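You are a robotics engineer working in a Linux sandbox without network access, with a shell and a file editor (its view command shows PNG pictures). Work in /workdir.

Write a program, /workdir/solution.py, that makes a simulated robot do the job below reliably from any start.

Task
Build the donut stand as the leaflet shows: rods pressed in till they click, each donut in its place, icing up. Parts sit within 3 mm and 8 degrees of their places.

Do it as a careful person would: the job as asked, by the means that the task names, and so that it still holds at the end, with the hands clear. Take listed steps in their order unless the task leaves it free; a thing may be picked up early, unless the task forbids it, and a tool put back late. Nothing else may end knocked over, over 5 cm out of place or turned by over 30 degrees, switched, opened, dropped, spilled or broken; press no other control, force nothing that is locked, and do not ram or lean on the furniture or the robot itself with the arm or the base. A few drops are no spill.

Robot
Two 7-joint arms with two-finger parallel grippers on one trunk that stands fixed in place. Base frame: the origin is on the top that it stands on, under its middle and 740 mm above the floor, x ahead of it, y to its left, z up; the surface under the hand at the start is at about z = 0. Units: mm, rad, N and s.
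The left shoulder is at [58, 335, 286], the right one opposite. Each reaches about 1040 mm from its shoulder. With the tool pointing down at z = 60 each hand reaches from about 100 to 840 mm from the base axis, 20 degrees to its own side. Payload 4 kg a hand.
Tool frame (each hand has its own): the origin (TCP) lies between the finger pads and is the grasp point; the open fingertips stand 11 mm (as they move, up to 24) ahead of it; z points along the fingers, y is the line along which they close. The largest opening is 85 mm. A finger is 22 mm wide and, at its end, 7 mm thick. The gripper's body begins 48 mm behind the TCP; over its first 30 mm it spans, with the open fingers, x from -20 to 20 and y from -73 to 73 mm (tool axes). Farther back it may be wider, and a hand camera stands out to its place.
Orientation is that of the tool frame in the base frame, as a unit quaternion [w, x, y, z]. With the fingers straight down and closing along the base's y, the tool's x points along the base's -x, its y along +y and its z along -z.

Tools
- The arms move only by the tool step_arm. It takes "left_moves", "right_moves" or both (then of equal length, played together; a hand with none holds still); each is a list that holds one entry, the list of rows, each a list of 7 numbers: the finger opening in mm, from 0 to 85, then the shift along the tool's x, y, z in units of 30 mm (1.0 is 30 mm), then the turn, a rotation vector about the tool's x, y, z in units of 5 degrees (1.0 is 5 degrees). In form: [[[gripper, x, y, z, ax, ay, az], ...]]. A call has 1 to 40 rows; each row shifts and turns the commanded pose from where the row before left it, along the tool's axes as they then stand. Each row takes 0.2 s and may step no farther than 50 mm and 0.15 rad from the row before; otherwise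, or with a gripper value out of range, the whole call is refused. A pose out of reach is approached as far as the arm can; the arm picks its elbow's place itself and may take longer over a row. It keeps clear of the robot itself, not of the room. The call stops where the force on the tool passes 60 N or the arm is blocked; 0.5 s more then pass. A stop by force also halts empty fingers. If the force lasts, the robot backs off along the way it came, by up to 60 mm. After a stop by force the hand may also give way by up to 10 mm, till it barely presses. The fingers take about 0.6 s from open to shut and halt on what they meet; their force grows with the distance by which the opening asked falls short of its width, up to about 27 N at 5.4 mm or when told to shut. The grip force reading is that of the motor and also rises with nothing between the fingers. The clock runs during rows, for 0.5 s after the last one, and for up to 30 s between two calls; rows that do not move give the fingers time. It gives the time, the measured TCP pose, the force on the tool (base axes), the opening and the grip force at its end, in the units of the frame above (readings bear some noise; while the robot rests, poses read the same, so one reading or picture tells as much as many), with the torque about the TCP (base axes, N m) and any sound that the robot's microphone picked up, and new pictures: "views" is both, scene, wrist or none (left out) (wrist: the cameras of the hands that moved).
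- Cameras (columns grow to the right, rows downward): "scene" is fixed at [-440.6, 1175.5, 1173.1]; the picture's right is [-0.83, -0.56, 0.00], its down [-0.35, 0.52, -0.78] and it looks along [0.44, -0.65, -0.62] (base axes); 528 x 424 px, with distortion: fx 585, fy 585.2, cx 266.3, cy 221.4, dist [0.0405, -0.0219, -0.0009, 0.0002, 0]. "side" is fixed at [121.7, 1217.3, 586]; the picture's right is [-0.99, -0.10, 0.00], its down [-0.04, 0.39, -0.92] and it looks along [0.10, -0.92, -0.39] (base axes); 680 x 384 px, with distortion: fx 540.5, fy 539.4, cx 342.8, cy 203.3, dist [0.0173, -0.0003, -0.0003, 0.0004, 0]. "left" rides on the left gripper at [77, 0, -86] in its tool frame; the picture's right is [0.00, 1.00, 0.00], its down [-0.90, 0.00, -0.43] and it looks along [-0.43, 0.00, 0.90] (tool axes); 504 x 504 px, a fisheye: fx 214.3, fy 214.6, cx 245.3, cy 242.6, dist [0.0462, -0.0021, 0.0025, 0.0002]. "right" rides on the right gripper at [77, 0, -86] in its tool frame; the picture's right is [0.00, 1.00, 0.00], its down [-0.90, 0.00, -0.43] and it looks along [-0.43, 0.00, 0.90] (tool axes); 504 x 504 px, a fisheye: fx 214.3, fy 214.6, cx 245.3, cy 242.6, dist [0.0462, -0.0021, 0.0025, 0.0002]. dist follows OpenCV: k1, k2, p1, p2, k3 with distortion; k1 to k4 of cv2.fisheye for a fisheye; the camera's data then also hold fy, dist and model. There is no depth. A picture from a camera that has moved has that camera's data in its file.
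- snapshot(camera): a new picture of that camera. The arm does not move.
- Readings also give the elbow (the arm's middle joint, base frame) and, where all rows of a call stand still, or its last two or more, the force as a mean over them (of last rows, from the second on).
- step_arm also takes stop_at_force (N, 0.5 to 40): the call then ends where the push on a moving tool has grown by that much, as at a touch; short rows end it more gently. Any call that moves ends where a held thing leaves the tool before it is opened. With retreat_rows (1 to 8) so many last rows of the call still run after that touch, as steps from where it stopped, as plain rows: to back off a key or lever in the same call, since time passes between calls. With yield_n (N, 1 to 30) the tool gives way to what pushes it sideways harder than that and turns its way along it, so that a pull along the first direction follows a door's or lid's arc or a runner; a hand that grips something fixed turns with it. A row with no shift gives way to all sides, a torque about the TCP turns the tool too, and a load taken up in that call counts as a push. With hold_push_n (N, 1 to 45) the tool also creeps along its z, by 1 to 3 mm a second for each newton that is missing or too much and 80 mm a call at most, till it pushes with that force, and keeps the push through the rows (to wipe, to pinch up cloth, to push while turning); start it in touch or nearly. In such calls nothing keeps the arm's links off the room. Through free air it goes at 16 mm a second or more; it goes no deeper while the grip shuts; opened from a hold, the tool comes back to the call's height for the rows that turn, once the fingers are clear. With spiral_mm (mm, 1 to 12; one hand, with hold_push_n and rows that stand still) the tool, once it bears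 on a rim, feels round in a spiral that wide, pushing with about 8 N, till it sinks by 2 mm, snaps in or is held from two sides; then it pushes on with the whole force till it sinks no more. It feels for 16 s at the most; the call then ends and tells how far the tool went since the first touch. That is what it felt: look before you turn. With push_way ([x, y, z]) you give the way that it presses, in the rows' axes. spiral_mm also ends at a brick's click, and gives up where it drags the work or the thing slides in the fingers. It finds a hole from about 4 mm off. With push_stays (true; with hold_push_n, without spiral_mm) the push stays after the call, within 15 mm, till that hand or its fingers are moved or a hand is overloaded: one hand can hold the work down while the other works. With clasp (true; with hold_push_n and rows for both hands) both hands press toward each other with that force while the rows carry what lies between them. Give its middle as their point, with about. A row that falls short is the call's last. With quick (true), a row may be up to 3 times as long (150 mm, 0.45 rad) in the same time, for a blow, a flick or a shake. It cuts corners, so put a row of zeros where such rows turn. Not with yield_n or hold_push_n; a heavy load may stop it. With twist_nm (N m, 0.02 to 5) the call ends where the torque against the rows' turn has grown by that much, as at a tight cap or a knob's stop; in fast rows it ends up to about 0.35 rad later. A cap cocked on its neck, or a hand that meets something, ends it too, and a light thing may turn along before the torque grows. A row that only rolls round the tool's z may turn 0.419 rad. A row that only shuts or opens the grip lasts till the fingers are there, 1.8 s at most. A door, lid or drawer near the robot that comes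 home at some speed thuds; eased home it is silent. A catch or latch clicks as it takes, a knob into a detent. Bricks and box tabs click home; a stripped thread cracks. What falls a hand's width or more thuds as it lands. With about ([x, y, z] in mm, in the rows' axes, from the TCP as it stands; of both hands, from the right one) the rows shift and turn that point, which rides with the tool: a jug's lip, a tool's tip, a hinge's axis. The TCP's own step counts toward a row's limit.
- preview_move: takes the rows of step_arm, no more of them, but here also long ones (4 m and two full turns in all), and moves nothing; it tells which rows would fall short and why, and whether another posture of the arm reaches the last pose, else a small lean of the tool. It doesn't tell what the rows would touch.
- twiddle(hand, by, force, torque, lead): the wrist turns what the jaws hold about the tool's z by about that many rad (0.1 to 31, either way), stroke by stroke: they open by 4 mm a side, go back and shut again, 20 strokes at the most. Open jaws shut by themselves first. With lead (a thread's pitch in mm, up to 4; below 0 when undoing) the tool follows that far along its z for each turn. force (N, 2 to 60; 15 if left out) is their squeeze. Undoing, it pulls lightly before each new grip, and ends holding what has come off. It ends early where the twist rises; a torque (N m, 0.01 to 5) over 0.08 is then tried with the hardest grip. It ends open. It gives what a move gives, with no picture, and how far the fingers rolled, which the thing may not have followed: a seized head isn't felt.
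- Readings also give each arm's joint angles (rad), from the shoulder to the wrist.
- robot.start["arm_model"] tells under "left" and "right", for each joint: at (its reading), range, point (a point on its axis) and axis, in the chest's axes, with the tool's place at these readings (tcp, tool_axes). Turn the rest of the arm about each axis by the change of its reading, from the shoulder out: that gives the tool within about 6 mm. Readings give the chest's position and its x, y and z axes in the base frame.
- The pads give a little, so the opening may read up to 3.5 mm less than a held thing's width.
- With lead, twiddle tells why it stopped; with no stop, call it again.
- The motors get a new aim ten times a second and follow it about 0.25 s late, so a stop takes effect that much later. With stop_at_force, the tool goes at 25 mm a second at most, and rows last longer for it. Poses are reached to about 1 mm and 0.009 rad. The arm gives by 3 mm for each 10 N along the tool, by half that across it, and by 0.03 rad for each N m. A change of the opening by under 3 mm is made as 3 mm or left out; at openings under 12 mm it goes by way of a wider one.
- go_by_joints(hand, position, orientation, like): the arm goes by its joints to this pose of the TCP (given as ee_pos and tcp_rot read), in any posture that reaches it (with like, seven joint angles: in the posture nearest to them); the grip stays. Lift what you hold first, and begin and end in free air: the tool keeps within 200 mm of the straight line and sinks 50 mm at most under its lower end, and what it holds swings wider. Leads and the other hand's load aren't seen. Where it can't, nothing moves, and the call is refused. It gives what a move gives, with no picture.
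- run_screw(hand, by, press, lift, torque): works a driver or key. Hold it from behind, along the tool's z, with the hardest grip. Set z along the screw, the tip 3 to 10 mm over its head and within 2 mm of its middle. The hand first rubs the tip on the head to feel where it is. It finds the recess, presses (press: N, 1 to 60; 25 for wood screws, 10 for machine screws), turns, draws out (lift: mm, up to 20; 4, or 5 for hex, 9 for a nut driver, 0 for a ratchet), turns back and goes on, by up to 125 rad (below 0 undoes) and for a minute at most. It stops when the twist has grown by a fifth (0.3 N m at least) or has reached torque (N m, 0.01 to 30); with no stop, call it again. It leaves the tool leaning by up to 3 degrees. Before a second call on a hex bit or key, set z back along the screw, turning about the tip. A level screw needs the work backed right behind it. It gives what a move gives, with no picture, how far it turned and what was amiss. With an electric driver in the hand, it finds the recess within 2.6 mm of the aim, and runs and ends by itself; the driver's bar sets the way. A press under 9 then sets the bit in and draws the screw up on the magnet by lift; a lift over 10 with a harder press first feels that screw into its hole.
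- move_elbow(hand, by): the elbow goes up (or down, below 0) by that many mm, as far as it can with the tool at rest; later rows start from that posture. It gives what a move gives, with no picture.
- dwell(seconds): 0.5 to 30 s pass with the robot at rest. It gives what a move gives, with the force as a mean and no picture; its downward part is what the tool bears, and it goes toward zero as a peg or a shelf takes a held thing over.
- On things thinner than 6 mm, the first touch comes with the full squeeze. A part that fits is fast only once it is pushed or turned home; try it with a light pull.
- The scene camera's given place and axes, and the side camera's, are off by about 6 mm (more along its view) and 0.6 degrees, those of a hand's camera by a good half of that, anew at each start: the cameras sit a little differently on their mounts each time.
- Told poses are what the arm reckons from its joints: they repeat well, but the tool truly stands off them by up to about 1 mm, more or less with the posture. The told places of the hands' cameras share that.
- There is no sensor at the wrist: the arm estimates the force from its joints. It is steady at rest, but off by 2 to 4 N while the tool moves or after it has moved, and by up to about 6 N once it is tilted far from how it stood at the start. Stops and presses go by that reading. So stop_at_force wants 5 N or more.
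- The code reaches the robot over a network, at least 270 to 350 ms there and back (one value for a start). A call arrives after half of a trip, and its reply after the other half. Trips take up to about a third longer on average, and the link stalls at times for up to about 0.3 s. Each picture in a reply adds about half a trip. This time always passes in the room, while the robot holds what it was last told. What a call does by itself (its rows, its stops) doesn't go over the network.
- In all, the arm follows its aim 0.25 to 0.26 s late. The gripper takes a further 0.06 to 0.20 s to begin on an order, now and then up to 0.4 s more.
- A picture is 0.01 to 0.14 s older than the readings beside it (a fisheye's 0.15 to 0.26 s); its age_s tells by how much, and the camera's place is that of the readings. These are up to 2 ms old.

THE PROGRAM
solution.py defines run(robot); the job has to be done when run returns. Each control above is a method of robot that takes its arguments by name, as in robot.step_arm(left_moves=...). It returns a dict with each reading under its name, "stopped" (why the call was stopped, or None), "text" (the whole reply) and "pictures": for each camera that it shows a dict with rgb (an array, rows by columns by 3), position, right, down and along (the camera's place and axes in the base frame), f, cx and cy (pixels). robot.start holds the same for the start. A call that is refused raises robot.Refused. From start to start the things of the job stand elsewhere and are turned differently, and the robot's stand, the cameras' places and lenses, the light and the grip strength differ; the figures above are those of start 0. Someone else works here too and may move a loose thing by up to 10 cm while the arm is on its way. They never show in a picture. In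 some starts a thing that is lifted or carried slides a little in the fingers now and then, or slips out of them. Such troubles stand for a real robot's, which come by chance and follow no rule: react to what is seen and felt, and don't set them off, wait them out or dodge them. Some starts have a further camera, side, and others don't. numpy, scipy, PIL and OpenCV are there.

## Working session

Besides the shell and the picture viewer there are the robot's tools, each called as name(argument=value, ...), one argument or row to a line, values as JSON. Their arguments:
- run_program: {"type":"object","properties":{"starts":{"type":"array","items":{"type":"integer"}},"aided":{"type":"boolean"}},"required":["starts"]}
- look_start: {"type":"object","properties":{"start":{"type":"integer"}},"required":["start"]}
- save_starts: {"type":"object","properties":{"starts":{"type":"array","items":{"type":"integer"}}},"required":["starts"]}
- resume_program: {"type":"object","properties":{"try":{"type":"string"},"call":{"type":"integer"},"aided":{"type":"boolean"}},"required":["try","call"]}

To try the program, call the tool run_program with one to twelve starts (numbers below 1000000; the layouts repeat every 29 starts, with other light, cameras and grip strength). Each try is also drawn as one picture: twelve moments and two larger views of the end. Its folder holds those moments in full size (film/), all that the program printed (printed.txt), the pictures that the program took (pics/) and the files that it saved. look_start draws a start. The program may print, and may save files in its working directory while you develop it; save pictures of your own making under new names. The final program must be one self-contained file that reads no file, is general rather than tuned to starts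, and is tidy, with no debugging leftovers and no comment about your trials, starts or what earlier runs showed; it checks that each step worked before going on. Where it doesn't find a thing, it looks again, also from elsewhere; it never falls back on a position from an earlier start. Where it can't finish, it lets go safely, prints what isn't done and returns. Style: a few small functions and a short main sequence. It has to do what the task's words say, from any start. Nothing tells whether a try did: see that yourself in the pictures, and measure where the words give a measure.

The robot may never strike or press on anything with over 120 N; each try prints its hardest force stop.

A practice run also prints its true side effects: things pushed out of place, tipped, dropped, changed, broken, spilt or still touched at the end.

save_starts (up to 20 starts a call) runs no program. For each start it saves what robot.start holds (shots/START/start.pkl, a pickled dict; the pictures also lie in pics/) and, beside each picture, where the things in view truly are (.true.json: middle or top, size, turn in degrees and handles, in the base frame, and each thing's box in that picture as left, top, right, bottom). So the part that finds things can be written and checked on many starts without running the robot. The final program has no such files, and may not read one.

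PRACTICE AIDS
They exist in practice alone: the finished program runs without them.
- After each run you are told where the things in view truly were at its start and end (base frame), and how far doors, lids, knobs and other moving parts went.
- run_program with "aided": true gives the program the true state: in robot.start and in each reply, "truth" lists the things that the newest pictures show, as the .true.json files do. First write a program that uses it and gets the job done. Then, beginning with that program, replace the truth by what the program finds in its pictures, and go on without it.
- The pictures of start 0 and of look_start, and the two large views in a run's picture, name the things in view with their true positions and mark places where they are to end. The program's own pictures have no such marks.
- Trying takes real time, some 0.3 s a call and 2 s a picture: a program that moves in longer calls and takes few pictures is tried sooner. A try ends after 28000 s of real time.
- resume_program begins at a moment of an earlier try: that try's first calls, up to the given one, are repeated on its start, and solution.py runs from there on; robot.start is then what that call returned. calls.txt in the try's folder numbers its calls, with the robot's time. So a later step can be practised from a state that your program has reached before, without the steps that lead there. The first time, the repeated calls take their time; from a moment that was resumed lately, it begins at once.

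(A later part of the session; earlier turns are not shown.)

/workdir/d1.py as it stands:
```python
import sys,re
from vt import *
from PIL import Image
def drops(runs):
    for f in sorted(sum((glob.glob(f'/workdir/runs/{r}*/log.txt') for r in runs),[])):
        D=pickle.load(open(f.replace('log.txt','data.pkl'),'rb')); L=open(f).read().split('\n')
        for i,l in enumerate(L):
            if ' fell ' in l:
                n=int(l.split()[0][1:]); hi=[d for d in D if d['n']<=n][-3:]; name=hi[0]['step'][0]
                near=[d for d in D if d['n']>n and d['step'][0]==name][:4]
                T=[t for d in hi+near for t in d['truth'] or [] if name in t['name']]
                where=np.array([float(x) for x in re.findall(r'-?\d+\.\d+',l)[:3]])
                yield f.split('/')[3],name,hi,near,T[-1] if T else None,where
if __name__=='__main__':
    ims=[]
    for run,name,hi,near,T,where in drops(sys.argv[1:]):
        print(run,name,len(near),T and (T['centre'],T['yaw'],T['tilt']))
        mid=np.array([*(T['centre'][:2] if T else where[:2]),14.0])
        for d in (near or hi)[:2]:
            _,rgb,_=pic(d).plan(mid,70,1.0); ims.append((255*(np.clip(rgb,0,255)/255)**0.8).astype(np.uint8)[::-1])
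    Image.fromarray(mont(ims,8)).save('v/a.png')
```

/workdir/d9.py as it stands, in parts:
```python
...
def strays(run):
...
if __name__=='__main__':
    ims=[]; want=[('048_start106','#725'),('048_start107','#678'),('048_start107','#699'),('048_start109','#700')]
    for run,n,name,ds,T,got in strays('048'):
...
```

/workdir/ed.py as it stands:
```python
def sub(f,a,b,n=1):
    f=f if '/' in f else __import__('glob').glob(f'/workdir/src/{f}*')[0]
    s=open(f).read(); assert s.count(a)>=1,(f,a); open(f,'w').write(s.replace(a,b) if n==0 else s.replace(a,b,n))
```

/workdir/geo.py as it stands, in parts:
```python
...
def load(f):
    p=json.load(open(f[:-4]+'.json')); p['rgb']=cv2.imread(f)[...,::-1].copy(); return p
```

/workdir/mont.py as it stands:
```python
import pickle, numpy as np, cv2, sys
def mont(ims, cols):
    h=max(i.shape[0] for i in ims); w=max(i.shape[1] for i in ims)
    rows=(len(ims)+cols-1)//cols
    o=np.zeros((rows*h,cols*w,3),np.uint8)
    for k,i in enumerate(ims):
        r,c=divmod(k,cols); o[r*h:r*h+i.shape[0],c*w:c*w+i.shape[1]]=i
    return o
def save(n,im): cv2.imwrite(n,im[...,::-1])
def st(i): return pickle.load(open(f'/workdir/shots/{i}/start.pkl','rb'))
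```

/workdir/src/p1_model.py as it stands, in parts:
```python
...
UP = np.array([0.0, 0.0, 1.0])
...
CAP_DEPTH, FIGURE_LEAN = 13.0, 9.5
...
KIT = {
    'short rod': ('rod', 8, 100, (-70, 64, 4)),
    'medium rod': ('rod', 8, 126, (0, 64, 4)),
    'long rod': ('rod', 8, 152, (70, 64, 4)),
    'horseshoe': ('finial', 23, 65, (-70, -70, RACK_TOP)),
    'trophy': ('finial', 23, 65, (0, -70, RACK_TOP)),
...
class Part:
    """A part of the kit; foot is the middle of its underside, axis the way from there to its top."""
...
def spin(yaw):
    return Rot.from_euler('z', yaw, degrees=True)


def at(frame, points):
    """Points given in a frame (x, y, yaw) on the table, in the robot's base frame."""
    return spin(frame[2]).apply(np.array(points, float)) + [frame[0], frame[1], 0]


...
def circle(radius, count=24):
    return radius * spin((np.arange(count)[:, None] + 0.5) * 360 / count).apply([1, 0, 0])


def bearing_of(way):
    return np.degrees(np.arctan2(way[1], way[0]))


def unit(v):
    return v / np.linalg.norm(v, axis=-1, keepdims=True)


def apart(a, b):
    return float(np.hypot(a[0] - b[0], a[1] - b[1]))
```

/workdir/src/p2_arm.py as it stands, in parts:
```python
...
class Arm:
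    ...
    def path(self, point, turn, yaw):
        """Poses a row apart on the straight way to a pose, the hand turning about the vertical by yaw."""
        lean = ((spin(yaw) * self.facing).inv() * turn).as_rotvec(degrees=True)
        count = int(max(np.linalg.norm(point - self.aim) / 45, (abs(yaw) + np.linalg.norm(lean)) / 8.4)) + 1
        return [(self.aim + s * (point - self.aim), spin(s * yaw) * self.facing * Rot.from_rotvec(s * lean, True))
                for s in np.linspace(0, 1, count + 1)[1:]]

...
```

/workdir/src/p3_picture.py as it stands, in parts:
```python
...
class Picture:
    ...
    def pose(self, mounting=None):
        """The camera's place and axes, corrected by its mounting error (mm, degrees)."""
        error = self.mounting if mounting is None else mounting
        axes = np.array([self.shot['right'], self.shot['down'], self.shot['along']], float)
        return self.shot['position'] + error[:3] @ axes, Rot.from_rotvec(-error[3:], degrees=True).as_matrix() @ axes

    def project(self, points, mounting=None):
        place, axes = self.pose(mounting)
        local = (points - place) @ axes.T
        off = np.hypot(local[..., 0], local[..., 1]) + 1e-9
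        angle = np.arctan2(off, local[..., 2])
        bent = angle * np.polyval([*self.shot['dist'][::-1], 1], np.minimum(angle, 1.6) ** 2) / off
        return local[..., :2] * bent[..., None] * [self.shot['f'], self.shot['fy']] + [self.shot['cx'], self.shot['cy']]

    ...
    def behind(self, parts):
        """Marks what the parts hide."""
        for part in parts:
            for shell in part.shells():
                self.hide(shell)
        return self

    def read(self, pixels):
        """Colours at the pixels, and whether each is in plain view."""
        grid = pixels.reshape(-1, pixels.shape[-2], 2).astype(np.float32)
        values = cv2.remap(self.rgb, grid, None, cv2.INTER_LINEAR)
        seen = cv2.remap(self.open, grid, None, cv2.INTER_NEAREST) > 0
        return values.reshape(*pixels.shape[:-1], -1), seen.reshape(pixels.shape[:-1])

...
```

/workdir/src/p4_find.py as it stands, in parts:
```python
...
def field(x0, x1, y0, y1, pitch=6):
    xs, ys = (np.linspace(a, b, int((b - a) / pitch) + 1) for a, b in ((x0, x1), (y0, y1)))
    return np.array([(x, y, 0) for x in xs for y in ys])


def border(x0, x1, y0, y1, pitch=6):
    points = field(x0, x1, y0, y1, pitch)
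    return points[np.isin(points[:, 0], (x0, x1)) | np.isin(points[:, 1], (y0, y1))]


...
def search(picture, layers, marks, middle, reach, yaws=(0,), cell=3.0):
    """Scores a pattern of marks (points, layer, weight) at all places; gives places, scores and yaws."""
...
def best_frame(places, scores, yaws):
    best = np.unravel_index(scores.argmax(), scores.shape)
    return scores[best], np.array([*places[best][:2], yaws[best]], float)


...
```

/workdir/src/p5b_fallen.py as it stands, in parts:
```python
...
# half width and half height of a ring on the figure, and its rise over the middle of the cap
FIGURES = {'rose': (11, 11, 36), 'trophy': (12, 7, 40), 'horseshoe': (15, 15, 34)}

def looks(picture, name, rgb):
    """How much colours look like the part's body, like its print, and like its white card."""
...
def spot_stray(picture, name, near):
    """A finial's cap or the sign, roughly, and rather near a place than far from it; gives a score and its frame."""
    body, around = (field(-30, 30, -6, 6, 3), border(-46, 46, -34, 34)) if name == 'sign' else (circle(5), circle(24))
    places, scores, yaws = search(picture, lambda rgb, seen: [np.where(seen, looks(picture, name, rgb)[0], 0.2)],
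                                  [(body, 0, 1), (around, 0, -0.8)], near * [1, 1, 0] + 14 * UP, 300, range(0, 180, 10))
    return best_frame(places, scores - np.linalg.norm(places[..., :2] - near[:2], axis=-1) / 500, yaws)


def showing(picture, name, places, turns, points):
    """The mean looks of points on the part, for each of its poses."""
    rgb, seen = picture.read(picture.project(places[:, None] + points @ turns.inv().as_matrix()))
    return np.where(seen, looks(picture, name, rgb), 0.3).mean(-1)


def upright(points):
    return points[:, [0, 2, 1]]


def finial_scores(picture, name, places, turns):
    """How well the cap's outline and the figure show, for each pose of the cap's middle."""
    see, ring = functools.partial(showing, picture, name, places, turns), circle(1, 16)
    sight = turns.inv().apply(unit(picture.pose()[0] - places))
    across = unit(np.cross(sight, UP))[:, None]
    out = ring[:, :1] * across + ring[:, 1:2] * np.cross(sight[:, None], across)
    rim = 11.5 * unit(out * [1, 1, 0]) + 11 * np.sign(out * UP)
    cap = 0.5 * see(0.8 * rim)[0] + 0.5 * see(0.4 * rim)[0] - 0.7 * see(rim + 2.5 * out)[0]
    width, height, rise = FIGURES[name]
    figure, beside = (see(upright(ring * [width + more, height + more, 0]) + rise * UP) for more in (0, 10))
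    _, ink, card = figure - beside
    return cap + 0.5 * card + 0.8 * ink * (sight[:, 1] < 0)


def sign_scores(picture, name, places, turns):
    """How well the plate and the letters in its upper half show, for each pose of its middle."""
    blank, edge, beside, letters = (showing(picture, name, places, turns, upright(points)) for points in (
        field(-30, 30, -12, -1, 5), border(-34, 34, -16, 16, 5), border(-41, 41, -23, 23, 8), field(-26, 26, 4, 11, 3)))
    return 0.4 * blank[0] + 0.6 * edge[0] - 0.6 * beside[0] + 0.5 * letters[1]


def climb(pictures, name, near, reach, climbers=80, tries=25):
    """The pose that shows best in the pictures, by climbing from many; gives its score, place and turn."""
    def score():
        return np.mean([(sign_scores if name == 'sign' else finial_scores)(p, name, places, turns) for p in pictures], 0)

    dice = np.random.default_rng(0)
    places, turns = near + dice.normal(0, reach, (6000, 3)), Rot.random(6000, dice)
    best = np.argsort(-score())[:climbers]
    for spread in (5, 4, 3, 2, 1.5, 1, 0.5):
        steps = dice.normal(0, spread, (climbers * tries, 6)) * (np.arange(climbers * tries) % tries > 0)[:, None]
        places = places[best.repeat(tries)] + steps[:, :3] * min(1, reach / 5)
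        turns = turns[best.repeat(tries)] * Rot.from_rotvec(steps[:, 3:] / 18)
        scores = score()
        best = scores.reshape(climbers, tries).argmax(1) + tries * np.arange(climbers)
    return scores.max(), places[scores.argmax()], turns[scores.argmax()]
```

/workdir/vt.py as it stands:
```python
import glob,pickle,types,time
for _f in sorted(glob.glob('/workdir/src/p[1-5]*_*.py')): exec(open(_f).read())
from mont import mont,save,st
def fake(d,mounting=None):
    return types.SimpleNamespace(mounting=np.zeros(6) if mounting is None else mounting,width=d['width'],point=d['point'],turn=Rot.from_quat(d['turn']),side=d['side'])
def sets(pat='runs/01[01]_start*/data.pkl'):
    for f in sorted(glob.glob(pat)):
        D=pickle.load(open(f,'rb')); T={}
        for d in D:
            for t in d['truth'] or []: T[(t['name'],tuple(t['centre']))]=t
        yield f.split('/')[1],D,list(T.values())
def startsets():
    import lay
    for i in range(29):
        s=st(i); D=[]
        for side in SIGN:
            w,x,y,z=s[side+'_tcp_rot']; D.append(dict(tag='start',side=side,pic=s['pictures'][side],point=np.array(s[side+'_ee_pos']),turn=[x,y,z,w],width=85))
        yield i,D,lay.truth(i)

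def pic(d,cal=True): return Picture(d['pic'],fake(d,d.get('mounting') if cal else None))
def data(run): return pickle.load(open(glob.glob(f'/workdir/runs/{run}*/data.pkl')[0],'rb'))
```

View /workdir/v/a.png

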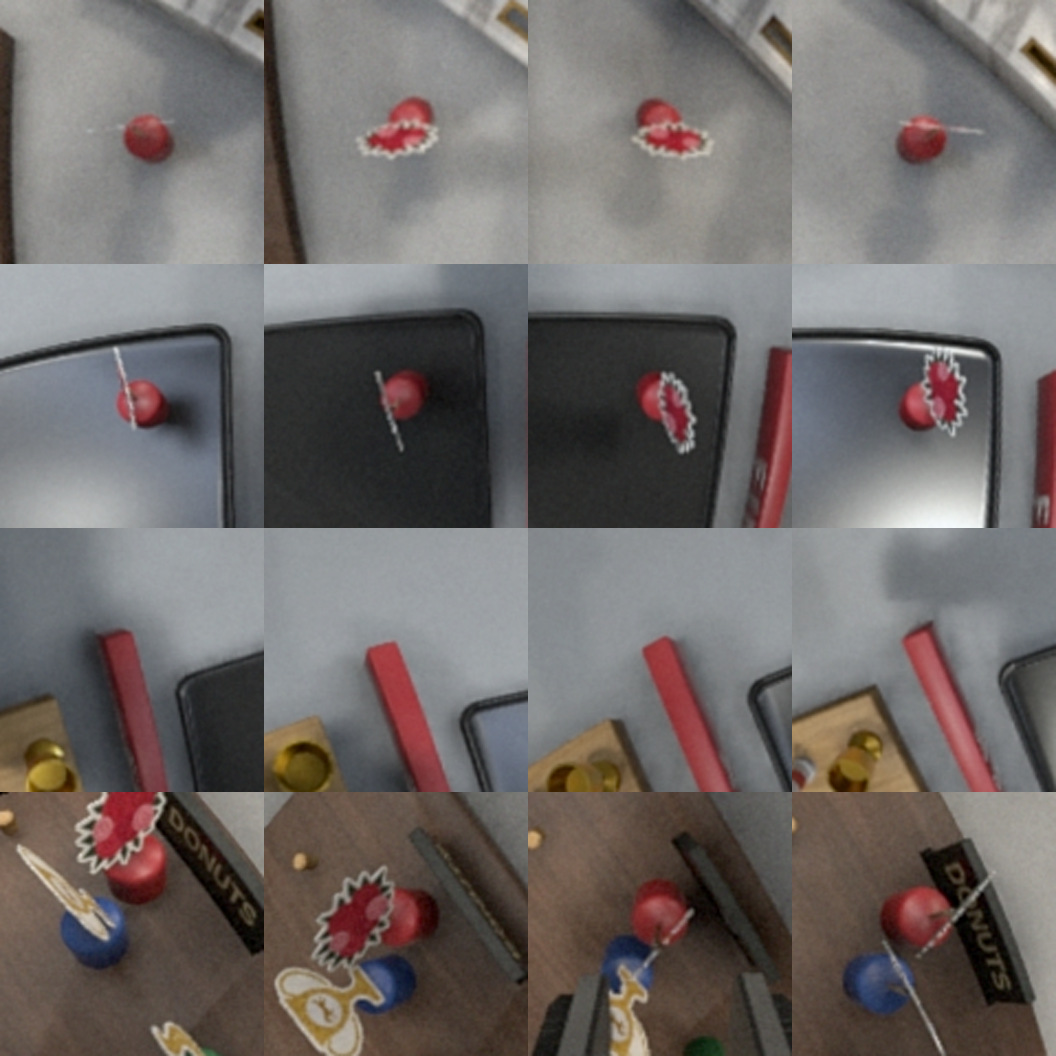

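```bash
cd /workdir && cp -r src src_v8 && cat > /tmp/e1.py <<'E'
from ed import sub
sub('p5b', '''def spot_stray(picture, name, near):
    """A finial's cap or the sign, roughly, and rather near a place than far from it; gives a score and its frame."""
    body, around = (field(-30, 30, -6, 6, 3), border(-46, 46, -34, 34)) if name == 'sign' else (circle(5), circle(24))
    places, scores, yaws = search(picture, lambda rgb, seen: [np.where(seen, looks(picture, name, rgb)[0], 0.2)],
                                  [(body, 0, 1), (around, 0, -0.8)], near * [1, 1, 0] + 14 * UP, 300, range(0, 180, 10))
    return best_frame(places, scores - np.linalg.norm(places[..., :2] - near[:2], axis=-1) / 500, yaws)
''', '''def spot_strays(pictures, earlier, name, near):
    """Places that look like a finial's cap or the sign and did not in the earlier pictures, the likeliest first."""
    def scored(picture):
        return search(picture, lambda rgb, seen: [np.where(seen, looks(picture, name, rgb)[0], 0.2)],
                      [(body, 0, 1), (around, 0, -0.8)], near * [1, 1, 0] + 14 * UP, 330, range(0, 180, 10))

    body, around = (field(-30, 30, -6, 6, 3), border(-46, 46, -34, 34)) if name == 'sign' else (circle(5), circle(24))
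    places = scored(pictures[0])[0]
    now, before = (np.max([scored(picture)[1] for picture in group], 0) for group in (pictures, earlier))
    news = cv2.GaussianBlur(now - 0.8 * cv2.dilate(before, np.ones((13, 13))).clip(0.2) + 0.16, (0, 0), 1)
    scores = news - np.linalg.norm(places[..., :2] - near[:2], axis=-1) / 700
    peaks = (scores == cv2.dilate(scores, np.ones((31, 31)))) & (news > 0.3)
    return places[peaks][np.argsort(-scores[peaks])]
''')
sub('p5b', "'rose': (11, 11, 36)", "'rose': (14, 14, 35)")
sub('p5b', "    return cap + 0.5 * card + 0.8 * ink * (sight[:, 1] < 0)", "    return cap + 0.5 * card + 0.8 * ink * (sight[:, 1] < 0) - (turns.apply(UP)[:, 2] < -0.45)")
E
python3 /tmp/e1.py; cat > d10.py <<'E'
from d9 import *
from d1 import drops
import sys
def cases():
    seen=set()
    for run,n,name,ds,T,got in strays('048'):
        key=(run,name,tuple(T[0]),apart(got,T[0])>60)
        if key in seen: continue
        seen.add(key); yield run[4:]+n,name,ds,T,got
    for run,name,hi,near,T,where in drops(['047']):
        if near and T: yield run[4:],name,near,(T['centre'],T['yaw'],T['tilt']),np.array(T['centre'])+[8,-8,0]
if __name__=='__main__':
  for k,(tag,name,ds,T,got) in enumerate(cases()):
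    if k%2!=int(sys.argv[1]): continue
    views=[pic(d) for d in ds]
    s,p,R=climb(views,name,climb(views,name,np.array([*got[:2],20.]),16)[1],2); ax=R.apply(UP); c=p+21*ax
    print(tag,name[:4],'fit',round(s,2),(c-T[0]).round(),'tilt',np.degrees(np.arccos(ax[2])).round(),'yaw',bearing_of(R.apply([1,0,0])).round(),T[2],T[1],flush=True)
E
(python3 d10.py 0 > /tmp/o0 & python3 d10.py 1 > /tmp/o1; wait); cat /tmp/o0 /tmp/o1
```

```text
start106#725 rose fit 0.81 [ 3.  1. -8.] tilt 16.0 yaw -88.0 0 -90.0
start106#1020 hors fit 0.2 [-260.  190.    8.] tilt 69.0 yaw -101.0 101 105.0
start107#640 rose fit 1.04 [ 1. -1. -2.] tilt 103.0 yaw -116.0 95 -109.0
start107#699 rose fit 1.05 [204.  79. -21.] tilt 102.0 yaw 80.0 0 13.0
start109#700 rose fit 0.65 [-5.  3.  1.] tilt 14.0 yaw -75.0 0 -179.0
start10 hors fit 1.04 [-1.  1.  4.] tilt 81.0 yaw -175.0 65 -173.0
start11 rose fit 1.17 [1. 1. 1.] tilt 102.0 yaw 125.0 101 123.0
start11 trop fit 0.97 [ -5. -39.  -8.] tilt 110.0 yaw -165.0 96 -30.0
start13 trop fit 1.31 [ 1. -1.  2.] tilt 93.0 yaw 27.0 101 29.0
start14 hors fit 1.16 [-2. -0.  1.] tilt 97.0 yaw 52.0 101 51.0
start16 rose fit 0.97 [-2.  0.  3.] tilt 93.0 yaw 27.0 96 22.0
start16 trop fit 1.36 [-0. -1.  1.] tilt 96.0 yaw -36.0 96 -36.0
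start7 hors fit 1.18 [-2. -0.  4.] tilt 80.0 yaw -132.0 84 -135.0
start9 rose fit 1.03 [1. 1. 1.] tilt 101.0 yaw 140.0 101 141.0
start106#939 hors fit 1.33 [-0.  1. -1.] tilt 102.0 yaw -124.0 95 -123.0
start106#1040 hors fit 0.95 [ 1.  0. -2.] tilt 78.0 yaw 110.0 101 105.0
start107#678 rose fit 0.82 [ 5. -2. -5.] tilt 18.0 yaw -92.0 0 13.0
start108#776 rose fit 1.03 [-2. -1.  3.] tilt 95.0 yaw 57.0 95 58.0
start10 rose fit 1.27 [ 0. -1.  0.] tilt 105.0 yaw 82.0 101 84.0
start10 trop fit 1.16 [-0.  1.  3.] tilt 116.0 yaw -43.0 135 130.0
start11 hors fit 1.0 [ 1. -2.  2.] tilt 106.0 yaw 30.0 107 -142.0
start13 rose fit 0.97 [ 1. -0. -1.] tilt 101.0 yaw -79.0 101 -77.0
start14 rose fit 0.64 [7. 3. 4.] tilt 18.0 yaw -70.0 0 -55.0
start14 trop fit 1.03 [1. 0. 1.] tilt 101.0 yaw -87.0 101 93.0
start16 hors fit 0.94 [ -6. -29.   6.] tilt 111.0 yaw 133.0 138 24.0
start7 rose fit 1.29 [-0. -1.  1.] tilt 103.0 yaw -87.0 101 -90.0
start7 trop fit 1.41 [ 0. -1.  0.] tilt 100.0 yaw 72.0 96 76.0
start9 hors fit 1.11 [-0. -2. -4.] tilt 116.0 yaw -153.0 121 -151.0
```

```bash
cd /workdir && cat > /tmp/e1.py <<'E'
from ed import sub
sub('p5b', '''    figure, beside = (see(upright(ring * [width + more, height + more, 0]) + rise * UP) for more in (0, 10))
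    _, ink, card = figure - beside
    return cap + 0.5 * card + 0.8 * ink * (sight[:, 1] < 0) - (turns.apply(UP)[:, 2] < -0.45)''',
'''    lean = Rot.from_euler('x', -FIGURE_LEAN, degrees=True)
    figure, beside = (see(lean.apply(upright(points) + rise * UP) + [0, -4.9, 0]) for points in (
        ring * [width, height, 0], ring[ring[:, 1] > -0.6] * [width + 11, height + 11, 0]))
    (_, ink, card), front = figure - beside, -lean.inv().apply(sight)[:, 1]
    return cap + np.minimum(1, 4 * abs(front)) * (0.5 * card + 0.8 * ink * (front > 0)) - (turns.apply(UP)[:, 2] < -0.45)''')
E
python3 /tmp/e1.py; (python3 d10.py 0 > /tmp/o0 & python3 d10.py 1 > /tmp/o1; wait); cat /tmp/o0 /tmp/o1
```

```text
start106#725 rose fit 0.81 [  4.   1. -11.] tilt 20.0 yaw -88.0 0 -90.0
start106#1020 hors fit 0.27 [-278.  184.   11.] tilt 102.0 yaw 149.0 101 105.0
start107#640 rose fit 1.09 [ 1.  2. -1.] tilt 101.0 yaw -105.0 95 -109.0
start107#699 rose fit 1.16 [206.  78. -16.] tilt 68.0 yaw 63.0 0 13.0
start109#700 rose fit 0.7 [ 9.  2. -1.] tilt 30.0 yaw -85.0 0 -179.0
start10 hors fit 0.98 [-1.  3.  2.] tilt 56.0 yaw -167.0 65 -173.0
start11 rose fit 1.16 [1. 1. 1.] tilt 101.0 yaw -54.0 101 123.0
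start11 trop fit 1.02 [ -8. -44.  -4.] tilt 92.0 yaw 180.0 96 -30.0
start13 trop fit 1.34 [ 1. -1.  1.] tilt 96.0 yaw 27.0 101 29.0
start14 hors fit 1.17 [-1.  0.  2.] tilt 97.0 yaw 52.0 101 51.0
start16 rose fit 1.01 [ 4. -0. -0.] tilt 94.0 yaw 16.0 96 22.0
start16 trop fit 1.38 [-0. -0.  2.] tilt 94.0 yaw -35.0 96 -36.0
start7 hors fit 1.09 [-1.  1.  3.] tilt 83.0 yaw -134.0 84 -135.0
start9 rose fit 0.99 [1. 1. 2.] tilt 100.0 yaw 139.0 101 141.0
start106#939 hors fit 1.31 [ 0.  1. -0.] tilt 99.0 yaw -123.0 95 -123.0
start106#1040 hors fit 0.94 [ 1.  2. -2.] tilt 101.0 yaw -81.0 101 105.0
start107#678 rose fit 0.86 [ 7. -2. -7.] tilt 19.0 yaw -88.0 0 13.0
start108#776 rose fit 1.09 [18. -9. 24.] tilt 7.0 yaw -170.0 95 58.0
start10 rose fit 1.26 [-0. -1.  0.] tilt 105.0 yaw -99.0 101 84.0
start10 trop fit 1.2 [0. 2. 4.] tilt 116.0 yaw -39.0 135 130.0
start11 hors fit 0.98 [ 37. -13.   5.] tilt 99.0 yaw -84.0 107 -142.0
start13 rose fit 0.98 [ 1. -1. -0.] tilt 102.0 yaw 103.0 101 -77.0
start14 rose fit 0.69 [-0. -5. -5.] tilt 12.0 yaw -154.0 0 -55.0
start14 trop fit 1.01 [0. 1. 1.] tilt 99.0 yaw 94.0 101 93.0
start16 hors fit 0.99 [  3. -35.  12.] tilt 110.0 yaw 166.0 138 24.0
start7 rose fit 1.3 [-0. -1.  2.] tilt 101.0 yaw 90.0 101 -90.0
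start7 trop fit 1.41 [ 0. -1.  1.] tilt 96.0 yaw 73.0 96 76.0
start9 hors fit 1.2 [ 1. -2. -4.] tilt 116.0 yaw -153.0 121 -151.0
```

```bash
cd /workdir && cat > d11.py <<'E'
from vt import *
from PIL import Image
lean=Rot.from_euler('x',-FIGURE_LEAN,degrees=True); ims=[]
C={}
for run in ('048_start106','048_start107','048_start108','048_start109'):
    for d in data(run)[:75]:
        if d['rack'] is None or not d['step'] or d['step'][0] in ('rose','horseshoe','trophy'): continue
        cam=np.array(d['pic']['position'])
        for name in ('rose','horseshoe','trophy'):
            foot=at(d['rack'],KIT[name][3]); R=spin(d['rack'][2]); v=cam-foot-45*UP; dist=np.linalg.norm(v); fr=-(R*lean).inv().apply(v/dist)[1]
            if np.dot(-v/dist,d['pic']['along'])<0.55: continue
            C.setdefault((name,fr>0),[]).append((abs(fr)/dist,d,foot,R))
for key in sorted(C):
    for _,d,foot,R in sorted(C[key],key=lambda c:-c[0])[:6:3]:
        xs,zs=np.meshgrid(np.arange(-32,32,0.3),np.arange(72,-4,-0.3)); P=np.stack([xs,0*xs,zs],-1).reshape(-1,3)
        W=(foot+R.apply(lean.apply(P)+[0,-6.7,0])).reshape(*xs.shape,3); p=pic(d); rgb,_=p.read(p.project(W))
        im=np.ascontiguousarray((255*(np.clip(rgb,0,255)/255)**0.8).astype(np.uint8))
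        for z in range(0,71,10): cv2.line(im,(0,int((72-z)/0.3)),(8,int((72-z)/0.3)),(255,255,0),1)
        for x in range(-30,31,10): cv2.line(im,(int((32+x)/0.3),0),(int((32+x)/0.3),8),(255,255,0),1)
        cv2.putText(im,'F' if key[1] else 'B',(10,30),0,0.6,(0,255,255),2); ims.append(im)
Image.fromarray(mont(ims,4)).save('v/a.png')
E
python3 d11.py
```

```text
(no output)
```

View /workdir/v/a.png

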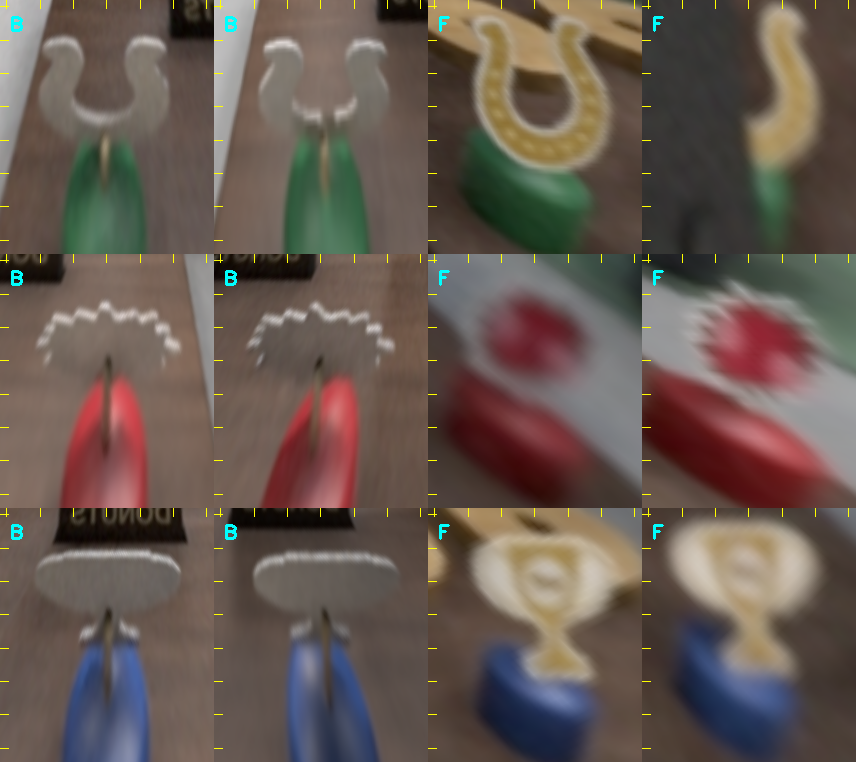

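```bash
cd /workdir && cat > /tmp/e1.py <<'E'
import re
s=open('src/p5b_fallen.py').read()
a=s.index('def showing('); b=s.index('def climb(')
s=s[:a]+'''def showing(picture, name, places, turns, points):
    """The looks of points on the part, for each of its poses."""
    rgb, seen = picture.read(picture.project(places[:, None] + points @ turns.inv().as_matrix()))
    return np.where(seen, looks(picture, name, rgb), 0.3)


def upright(points):
    return points[:, [0, 2, 1]]


def finial_scores(picture, name, places, turns):
    """How well the cap and the figure show, each by its area in view, for each pose of the cap's middle."""
    see, ring = functools.partial(showing, picture, name, places, turns), circle(1, 16)
    (width, height, rise, hole), lean = FIGURES[name], Rot.from_euler('x', -FIGURE_LEAN, degrees=True)
    middle, front = lean.apply([0, -4.9, rise]), lean.apply([0, -1, 0])
    sight = turns.inv().apply(unit(picture.pose()[0] - places))[:, None]
    across = unit(np.cross(sight, UP))
    out = ring[:, :1] * across + ring[:, 1:2] * np.cross(sight, across)
    rim = 11.5 * unit(out * [1, 1, 0]) + 11 * np.sign(out * UP)
    points = np.hstack([0.4 * rim, 0.8 * rim, rim + 2.5 * out])
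    crossing = points - middle - sight * ((points - middle) @ front / (sight @ front))[..., None]
    bare = np.hypot(crossing[..., 0] / (width + 5), crossing[..., 2] / (height + 5)) > 1
    cap = ((see(points)[0] * np.repeat([0.7, 0.7, -0.7], 16) - np.repeat([0.2, 0.2, 0], 16)) * bare).sum(1) / 16
    _, ink, card = see(middle + lean.apply(upright(np.vstack([ring, hole * ring]) * [width, height, 0])))
    figure = np.where(sight @ front > 0, np.maximum(ink, 0.7 * card), 0.8 * card).mean(1) - 0.4
    return cap + 2.2 * abs(sight[:, 0] @ front) * figure - (turns.apply(UP)[:, 2] < -0.45)


def sign_scores(picture, name, places, turns):
    """How well the plate and the letters in its upper half show, for each pose of its middle."""
    blank, edge, beside, letters = (showing(picture, name, places, turns, upright(points)).mean(-1) for points in (
        field(-30, 30, -12, -1, 5), border(-34, 34, -16, 16, 5), border(-41, 41, -23, 23, 8), field(-26, 26, 4, 11, 3)))
    return 0.4 * blank[0] + 0.6 * edge[0] - 0.6 * beside[0] + 0.5 * letters[1]


'''+s[b:]
s=re.sub(r"# half width and half height.*\nFIGURES = .*\n", "# a ring inside each figure's edge: half width, half height, rise over the cap's middle, and an inner ring's scale\nFIGURES = {'rose': (16, 16, 34, 0.55), 'trophy': (17, 10, 42, 0.5), 'horseshoe': (17, 18, 31, 0.82)}\n", s)
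open('src/p5b_fallen.py','w').write(s)
E
python3 /tmp/e1.py; cat > d10.py <<'E'
from d9 import *
from d1 import drops
import sys,os
def cases():
    seen=set(); sets=[(run[4:]+n,ds) for run,n,name,ds,T,got in strays('048')]+[(run[4:],near) for run,name,hi,near,T,where in drops(['047']) if near]
    for tag,ds in sets:
        mid=np.mean([d['pic']['position'] for d in ds],0); T={t['name']:t for d in ds for t in d['truth'] or [] if 'finial' in t['name']}
        for n,t in T.items():
            key=(tag.split('#')[0],n,tuple(t['centre']))
            if apart(mid,t['centre'])>(60 if t['tilt']>20 else 85) or key in seen or t['centre'][2]>70: continue
            seen.add(key); yield tag,n.split()[0],ds,(t['centre'],t['yaw'],t['tilt'])
if not os.path.exists('/tmp/cases.pkl'): pickle.dump(list(cases()),open('/tmp/cases.pkl','wb')); sys.exit()
for k,(tag,name,ds,T) in enumerate(pickle.load(open('/tmp/cases.pkl','rb'))):
    if k%2!=int(sys.argv[1]): continue
    views=[pic(d) for d in ds]
    s,p,R=climb(views,name,climb(views,name,np.array([T[0][0]+8,T[0][1]-8,20.]),16)[1],2); ax=R.apply(UP); c=p+21*ax
    tilt=np.degrees(np.arccos(ax[2])); dy=(bearing_of(R.apply([1,0,0]))-T[1]+180)%360-180
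    if T[2]>40: dy=(dy+90)%180-90
    print(f'{T[2]:4d}',tag,name[:4],'fit',round(s,2),(c-T[0]).round(),'dtilt',round(tilt-T[2]),'dyaw',round(dy),flush=True)
E
rm -f /tmp/cases.pkl; python3 d10.py 0; time (python3 d10.py 0 > /tmp/o0 & python3 d10.py 1 > /tmp/o1; wait); cat /tmp/o0 /tmp/o1 | sort -n
```

```text
   0 start106#725 rose fit 0.43 [ 1.  1. -2.] dtilt 6 dyaw 5
   0 start106#939 trop fit 0.24 [-1. -2. -4.] dtilt 8 dyaw -10
   0 start107#640 trop fit 0.43 [-98. -30. -35.] dtilt 89 dyaw 17
   0 start107#678 rose fit 0.45 [-65. -29. -41.] dtilt 94 dyaw -101
   0 start109#700 hors fit 0.61 [ 15. -13. -29.] dtilt 80 dyaw -35
   0 start109#700 rose fit 0.33 [-22.   3.   1.] dtilt 57 dyaw 53
   0 start109#700 trop fit 0.5 [ 13.  16. -13.] dtilt 67 dyaw 67
   0 start14 hors fit 0.93 [ 64.   7. -56.] dtilt 65 dyaw -10
   0 start14 rose fit 0.26 [-1.  0.  4.] dtilt 4 dyaw 17
   0 start14 trop fit 1.2 [ 31.  -2. -15.] dtilt 82 dyaw 6
   0 start7 trop fit 1.14 [ 33. -10. -14.] dtilt 90 dyaw 2
  65 start10 hors fit 1.41 [22.  3. -2.] dtilt 19 dyaw 39
  84 start7 hors fit 1.78 [2. 0. 3.] dtilt 8 dyaw -4
  95 start106#939 hors fit 1.43 [1. 0. 0.] dtilt 0 dyaw 1
  95 start107#640 rose fit 0.75 [ 1.  1. -1.] dtilt 4 dyaw 13
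  95 start108#776 rose fit 1.01 [-1. -0.  0.] dtilt 4 dyaw 1
  96 start11 trop fit 1.33 [-19.  -4.  -5.] dtilt 10 dyaw 68
  96 start16 rose fit 1.24 [-14. -15.  -0.] dtilt 4 dyaw 50
  96 start16 trop fit 1.19 [-1. -1. -0.] dtilt 3 dyaw 0
  96 start7 trop fit 1.45 [ 0. -1.  1.] dtilt 1 dyaw 1
 101 start10 rose fit 1.24 [-0. -1. -0.] dtilt 4 dyaw -2
 101 start106#1040 hors fit 1.16 [5. 1. 1.] dtilt -4 dyaw 0
 101 start11 rose fit 1.27 [2. 0. 0.] dtilt 0 dyaw -3
 101 start13 rose fit 0.96 [-4.  8. 15.] dtilt -33 dyaw -23
 101 start13 trop fit 1.57 [ 1. -0. -2.] dtilt 2 dyaw -1
 101 start14 hors fit 0.99 [-34.  26.  10.] dtilt -25 dyaw -1
 101 start14 trop fit 1.39 [ 0.  0. -0.] dtilt 2 dyaw 1
 101 start7 rose fit 1.16 [-1. -2.  4.] dtilt 11 dyaw 4
 101 start7 rose fit 1.25 [31. 23.  9.] dtilt -16 dyaw 68
 101 start9 rose fit 1.32 [1. 1. 3.] dtilt -3 dyaw 1
 107 start11 hors fit 1.22 [-0.  0.  3.] dtilt -14 dyaw 0
 121 start9 hors fit 1.27 [-2. 42.  7.] dtilt -28 dyaw -34
 135 start10 trop fit 1.17 [0. 1. 5.] dtilt -19 dyaw 6
 138 start16 hors fit 1.33 [ -6. -30.   7.] dtilt -33 dyaw -66
real	1m10.233s
user	2m13.482s
sys	0m4.957s
```

```bash
cd /workdir && cp src/p5b_fallen.py /tmp/p5b_area.py && cat > d12.py <<'E'
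from vt import *
import sys
src=open('src_v8/p5b_fallen.py').read().replace('showing','showing0').replace('finial_scores','old_scores').replace('FIGURES','FIG0').replace('def sign_scores','def x1').replace('def climb','def x2')
exec(src)
def floor(z): return 20 if z>45 else 5 if z>33 else 0
for k,(tag,name,ds,T) in enumerate(pickle.load(open('/tmp/cases.pkl','rb'))):
    if T[2]>20: continue
    views=[pic(d) for d in ds]; c=np.array([*T[0][:2],floor(T[0][2])+11.])
    G=np.array([(x,y,a) for x in np.arange(-9,10,1.5) for y in np.arange(-9,10,1.5) for a in range(0,360,10)])
    P=c+np.c_[G[:,:2],0*G[:,0]]; R=spin(G[:,2:]+T[1]); out=[]
    for f in (old_scores,finial_scores):
        s=np.mean([f(p,name,P,R) for p in views],0); b=s.argmax(); far=abs((G[:,2]-G[b,2]+180)%360-180)>50
        out.append((round(s[b],2),G[b].tolist(),round(s[far].max(),2)))
    print(tag,name,*out,sep='  ')
E
python3 d12.py
```

```text
start106#725  rose  (np.float64(0.78), [0.0, 0.0, 10.0], np.float64(0.63))  (np.float64(0.41), [0.0, 1.5, 10.0], np.float64(0.29))
start106#939  trophy  (np.float64(0.45), [0.0, 0.0, 330.0], np.float64(0.45))  (np.float64(0.14), [1.5, 0.0, 350.0], np.float64(0.03))
start107#640  trophy  (np.float64(0.55), [0.0, 0.0, 270.0], np.float64(0.55))  (np.float64(0.31), [0.0, 0.0, 0.0], np.float64(0.18))
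start107#678  rose  (np.float64(0.63), [-1.5, 0.0, 260.0], np.float64(0.61))  (np.float64(0.33), [0.0, 0.0, 0.0], np.float64(0.27))
start109#700  horseshoe  (np.float64(0.39), [1.5, 1.5, 100.0], np.float64(0.38))  (np.float64(0.39), [0.0, 0.0, 0.0], np.float64(0.24))
start109#700  trophy  (np.float64(0.51), [1.5, 0.0, 350.0], np.float64(0.48))  (np.float64(0.26), [1.5, -1.5, 10.0], np.float64(0.14))
start109#700  rose  (np.float64(0.55), [-1.5, -3.0, 60.0], np.float64(0.52))  (np.float64(0.24), [0.0, 0.0, 350.0], np.float64(0.11))
start14  horseshoe  (np.float64(0.45), [-3.0, 3.0, 340.0], np.float64(0.39))  (np.float64(0.22), [0.0, -1.5, 20.0], np.float64(0.11))
start14  trophy  (np.float64(0.42), [3.0, 1.5, 10.0], np.float64(0.4))  (np.float64(0.12), [1.5, 1.5, 0.0], np.float64(0.01))
start14  rose  (np.float64(0.6), [1.5, 0.0, 10.0], np.float64(0.52))  (np.float64(0.19), [0.0, 0.0, 0.0], np.float64(0.1))
start7  trophy  (np.float64(0.45), [0.0, -1.5, 210.0], np.float64(0.38))  (np.float64(0.03), [0.0, 0.0, 330.0], np.float64(-0.0))
```

```bash
cd /workdir && cat > /tmp/e1.py <<'E'
from ed import sub
sub('p5b','''    _, ink, card = see(middle + lean.apply(upright(np.vstack([ring, hole * ring]) * [width, height, 0])))
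    figure = np.where(sight @ front > 0, np.maximum(ink, 0.7 * card), 0.8 * card).mean(1) - 0.4
    return cap + 2.2 * abs(sight[:, 0] @ front) * figure - (turns.apply(UP)[:, 2] < -0.45)''',
'''    inner, beside = (see(middle + lean.apply(upright(points))).mean(-1) for points in (
        np.vstack([ring, hole * ring]) * [width, height, 0], ring[ring[:, 1] > -0.6] * [width + 10, height + 10, 0]))
    (_, ink, card), facing = inner - beside, sight[:, 0] @ front
    figure = WI * ink * (facing > 0) + WC * card - W0
    return cap + abs(facing) * figure - (turns.apply(UP)[:, 2] < -0.45)''')
E
python3 /tmp/e1.py; cat > d13.py <<'E'
from vt import *
import sys
WI,WC,W0=map(float,sys.argv[1:4]) if len(sys.argv)>3 else (0,0,0)
if len(sys.argv)<4:
    exec(open('src_v8/p5b_fallen.py').read().replace("(sight[:, 1] < 0)","(sight[:, 1] < 0) - (turns.apply(UP)[:, 2] < -0.45)"))
good=0; L=[]
for k,(tag,name,ds,T) in enumerate(pickle.load(open('/tmp/cases.pkl','rb'))):
    others=[Part(*q) for q in ds[0]['loose']+ds[0]['built'] if q[0]!=name]
    views=[pic(d).behind(others) for d in ds]
    s,p,R=climb(views,name,climb(views,name,np.array([T[0][0]+8,T[0][1]-8,20.]),16)[1],2); ax=R.apply(UP); c=p+21*ax
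    tilt=np.degrees(np.arccos(ax[2])); dy=(bearing_of(R.apply([1,0,0]))-T[1]+180)%360-180
    if T[2]>40: dy=(dy+90)%180-90
    ok=np.linalg.norm((c-T[0])[:2])<7 and abs(tilt-T[2])<25 and abs(dy)<(12 if T[2]>40 else 25); good+=ok
    L.append((T[2],f"{'ok ' if ok else 'BAD'} {T[2]:4d} {tag} {name[:4]} {s:.2f} {(c-T[0]).round()} dtilt {tilt-T[2]:.0f} dyaw {dy:.0f}"))
print(sys.argv[1:],good,len(L)); print(*[l for _,l in sorted(L) if 'BAD' in l],sep='\n'); print('ok scores',[l.split()[4] for _,l in sorted(L) if 'BAD' not in l])
E
(python3 d13.py > /tmp/o0 & python3 d13.py 1.4 0.7 0.15 > /tmp/o1; wait); cat /tmp/o0 /tmp/o1
```

```text
[] 25 34
BAD    0 start106#939 trop 0.58 [-32.  -7. -34.] dtilt 80 dyaw -151
BAD    0 start107#678 rose 0.77 [ 6. -1. -7.] dtilt 17 dyaw -103
BAD    0 start109#700 hors 0.54 [ 13.  -7. -17.] dtilt 107 dyaw -89
BAD    0 start109#700 rose 0.61 [-10.  14. -16.] dtilt 106 dyaw -127
BAD    0 start14 hors 0.54 [ 3.  4. -7.] dtilt 16 dyaw 49
BAD    0 start14 rose 0.61 [ -5. -17.  -5.] dtilt 60 dyaw -157
BAD    0 start7 trop 0.47 [-32.   3. -39.] dtilt 100 dyaw 178
BAD   96 start11 trop 0.97 [ -5. -39.  -8.] dtilt 14 dyaw 45
BAD  138 start16 hors 0.39 [ 38.  -9. -10.] dtilt -40 dyaw -87
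ok scores ['0.78', '0.62', '0.54', '0.49', '1.07', '0.93', '1.34', '1.07', '1.10', '1.03', '1.36', '1.41', '1.32', '0.97', '1.23', '1.03', '1.31', '1.16', '1.02', '1.14', '1.35', '1.02', '1.00', '1.11', '1.15']Traceback (most recent call last):
  File "/workdir/d13.py", line 10, in <module>
    s,p,R=climb(views,name,climb(views,name,np.array([T[0][0]+8,T[0][1]-8,20.]),16)[1],2); ax=R.apply(UP); c=p+21*ax
                           ~~~~~^^^^^^^^^^^^^^^^^^^^^^^^^^^^^^^^^^^^^^^^^^^^^^^^^^^
  File "<string>", line 78, in climb
  File "<string>", line 74, in score
  File "<string>", line 60, in finial_scores
NameError: name 'WI' is not defined
```

```bash
cd /workdir && sed -i 's/^WI,WC,W0=map/import vt\nvt.WI,vt.WC,vt.W0=map/' d13.py && (python3 d13.py 1.0 0.6 0.1 > /tmp/o0 & python3 d13.py 1.6 0.8 0.2 > /tmp/o1; wait); cat /tmp/o0 /tmp/o1
```

```text
['1.0', '0.6', '0.1'] 25 34
BAD    0 start107#640 trop 0.31 [ 3. -4.  4.] dtilt 10 dyaw 175
BAD    0 start109#700 hors 0.26 [-1. -1.  4.] dtilt 4 dyaw 33
BAD    0 start109#700 rose 0.38 [ 20.   4. -14.] dtilt 87 dyaw 116
BAD    0 start109#700 trop 0.21 [  1. -18.  -7.] dtilt 48 dyaw -124
BAD    0 start14 rose 0.44 [-2. 21. -5.] dtilt 76 dyaw 68
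BAD    0 start7 trop 0.17 [-20.   9. -22.] dtilt 77 dyaw -65
BAD   96 start11 trop 0.85 [-12. -45.   0.] dtilt -3 dyaw 20
BAD  107 start11 hors 0.74 [32. -8.  1.] dtilt -2 dyaw 85
BAD  138 start16 hors 0.14 [-6. -8. -8.] dtilt -35 dyaw -45
ok scores ['0.47', '0.28', '0.53', '0.27', '0.17', '0.77', '0.72', '1.06', '0.96', '0.96', '0.89', '1.13', '1.23', '1.10', '0.71', '1.00', '0.74', '1.22', '0.94', '0.81', '0.86', '1.18', '0.78', '0.87', '0.96']
['1.6', '0.8', '0.2'] 27 34
BAD    0 start107#640 trop 0.29 [ 15. -12. -42.] dtilt 108 dyaw -169
BAD    0 start109#700 rose 0.39 [ 17.   8. -13.] dtilt 85 dyaw 127
BAD    0 start109#700 trop 0.19 [ 12. -17. -29.] dtilt 107 dyaw 66
BAD    0 start14 rose 0.52 [-3. 21. -6.] dtilt 79 dyaw 72
BAD   96 start11 trop 0.97 [-13. -44.  -0.] dtilt -4 dyaw 21
BAD  107 start11 hors 0.78 [ 37. -14.   6.] dtilt -8 dyaw 56
BAD  138 start16 hors 0.23 [ -5.  -8. -10.] dtilt -41 dyaw -47
ok scores ['0.47', '0.28', '0.54', '0.30', '0.32', '0.19', '0.14', '0.91', '0.73', '1.27', '1.04', '1.03', '0.94', '1.28', '1.39', '1.15', '0.69', '1.02', '0.72', '1.30', '0.95', '0.82', '0.90', '1.23', '0.78', '1.05', '0.96']
```

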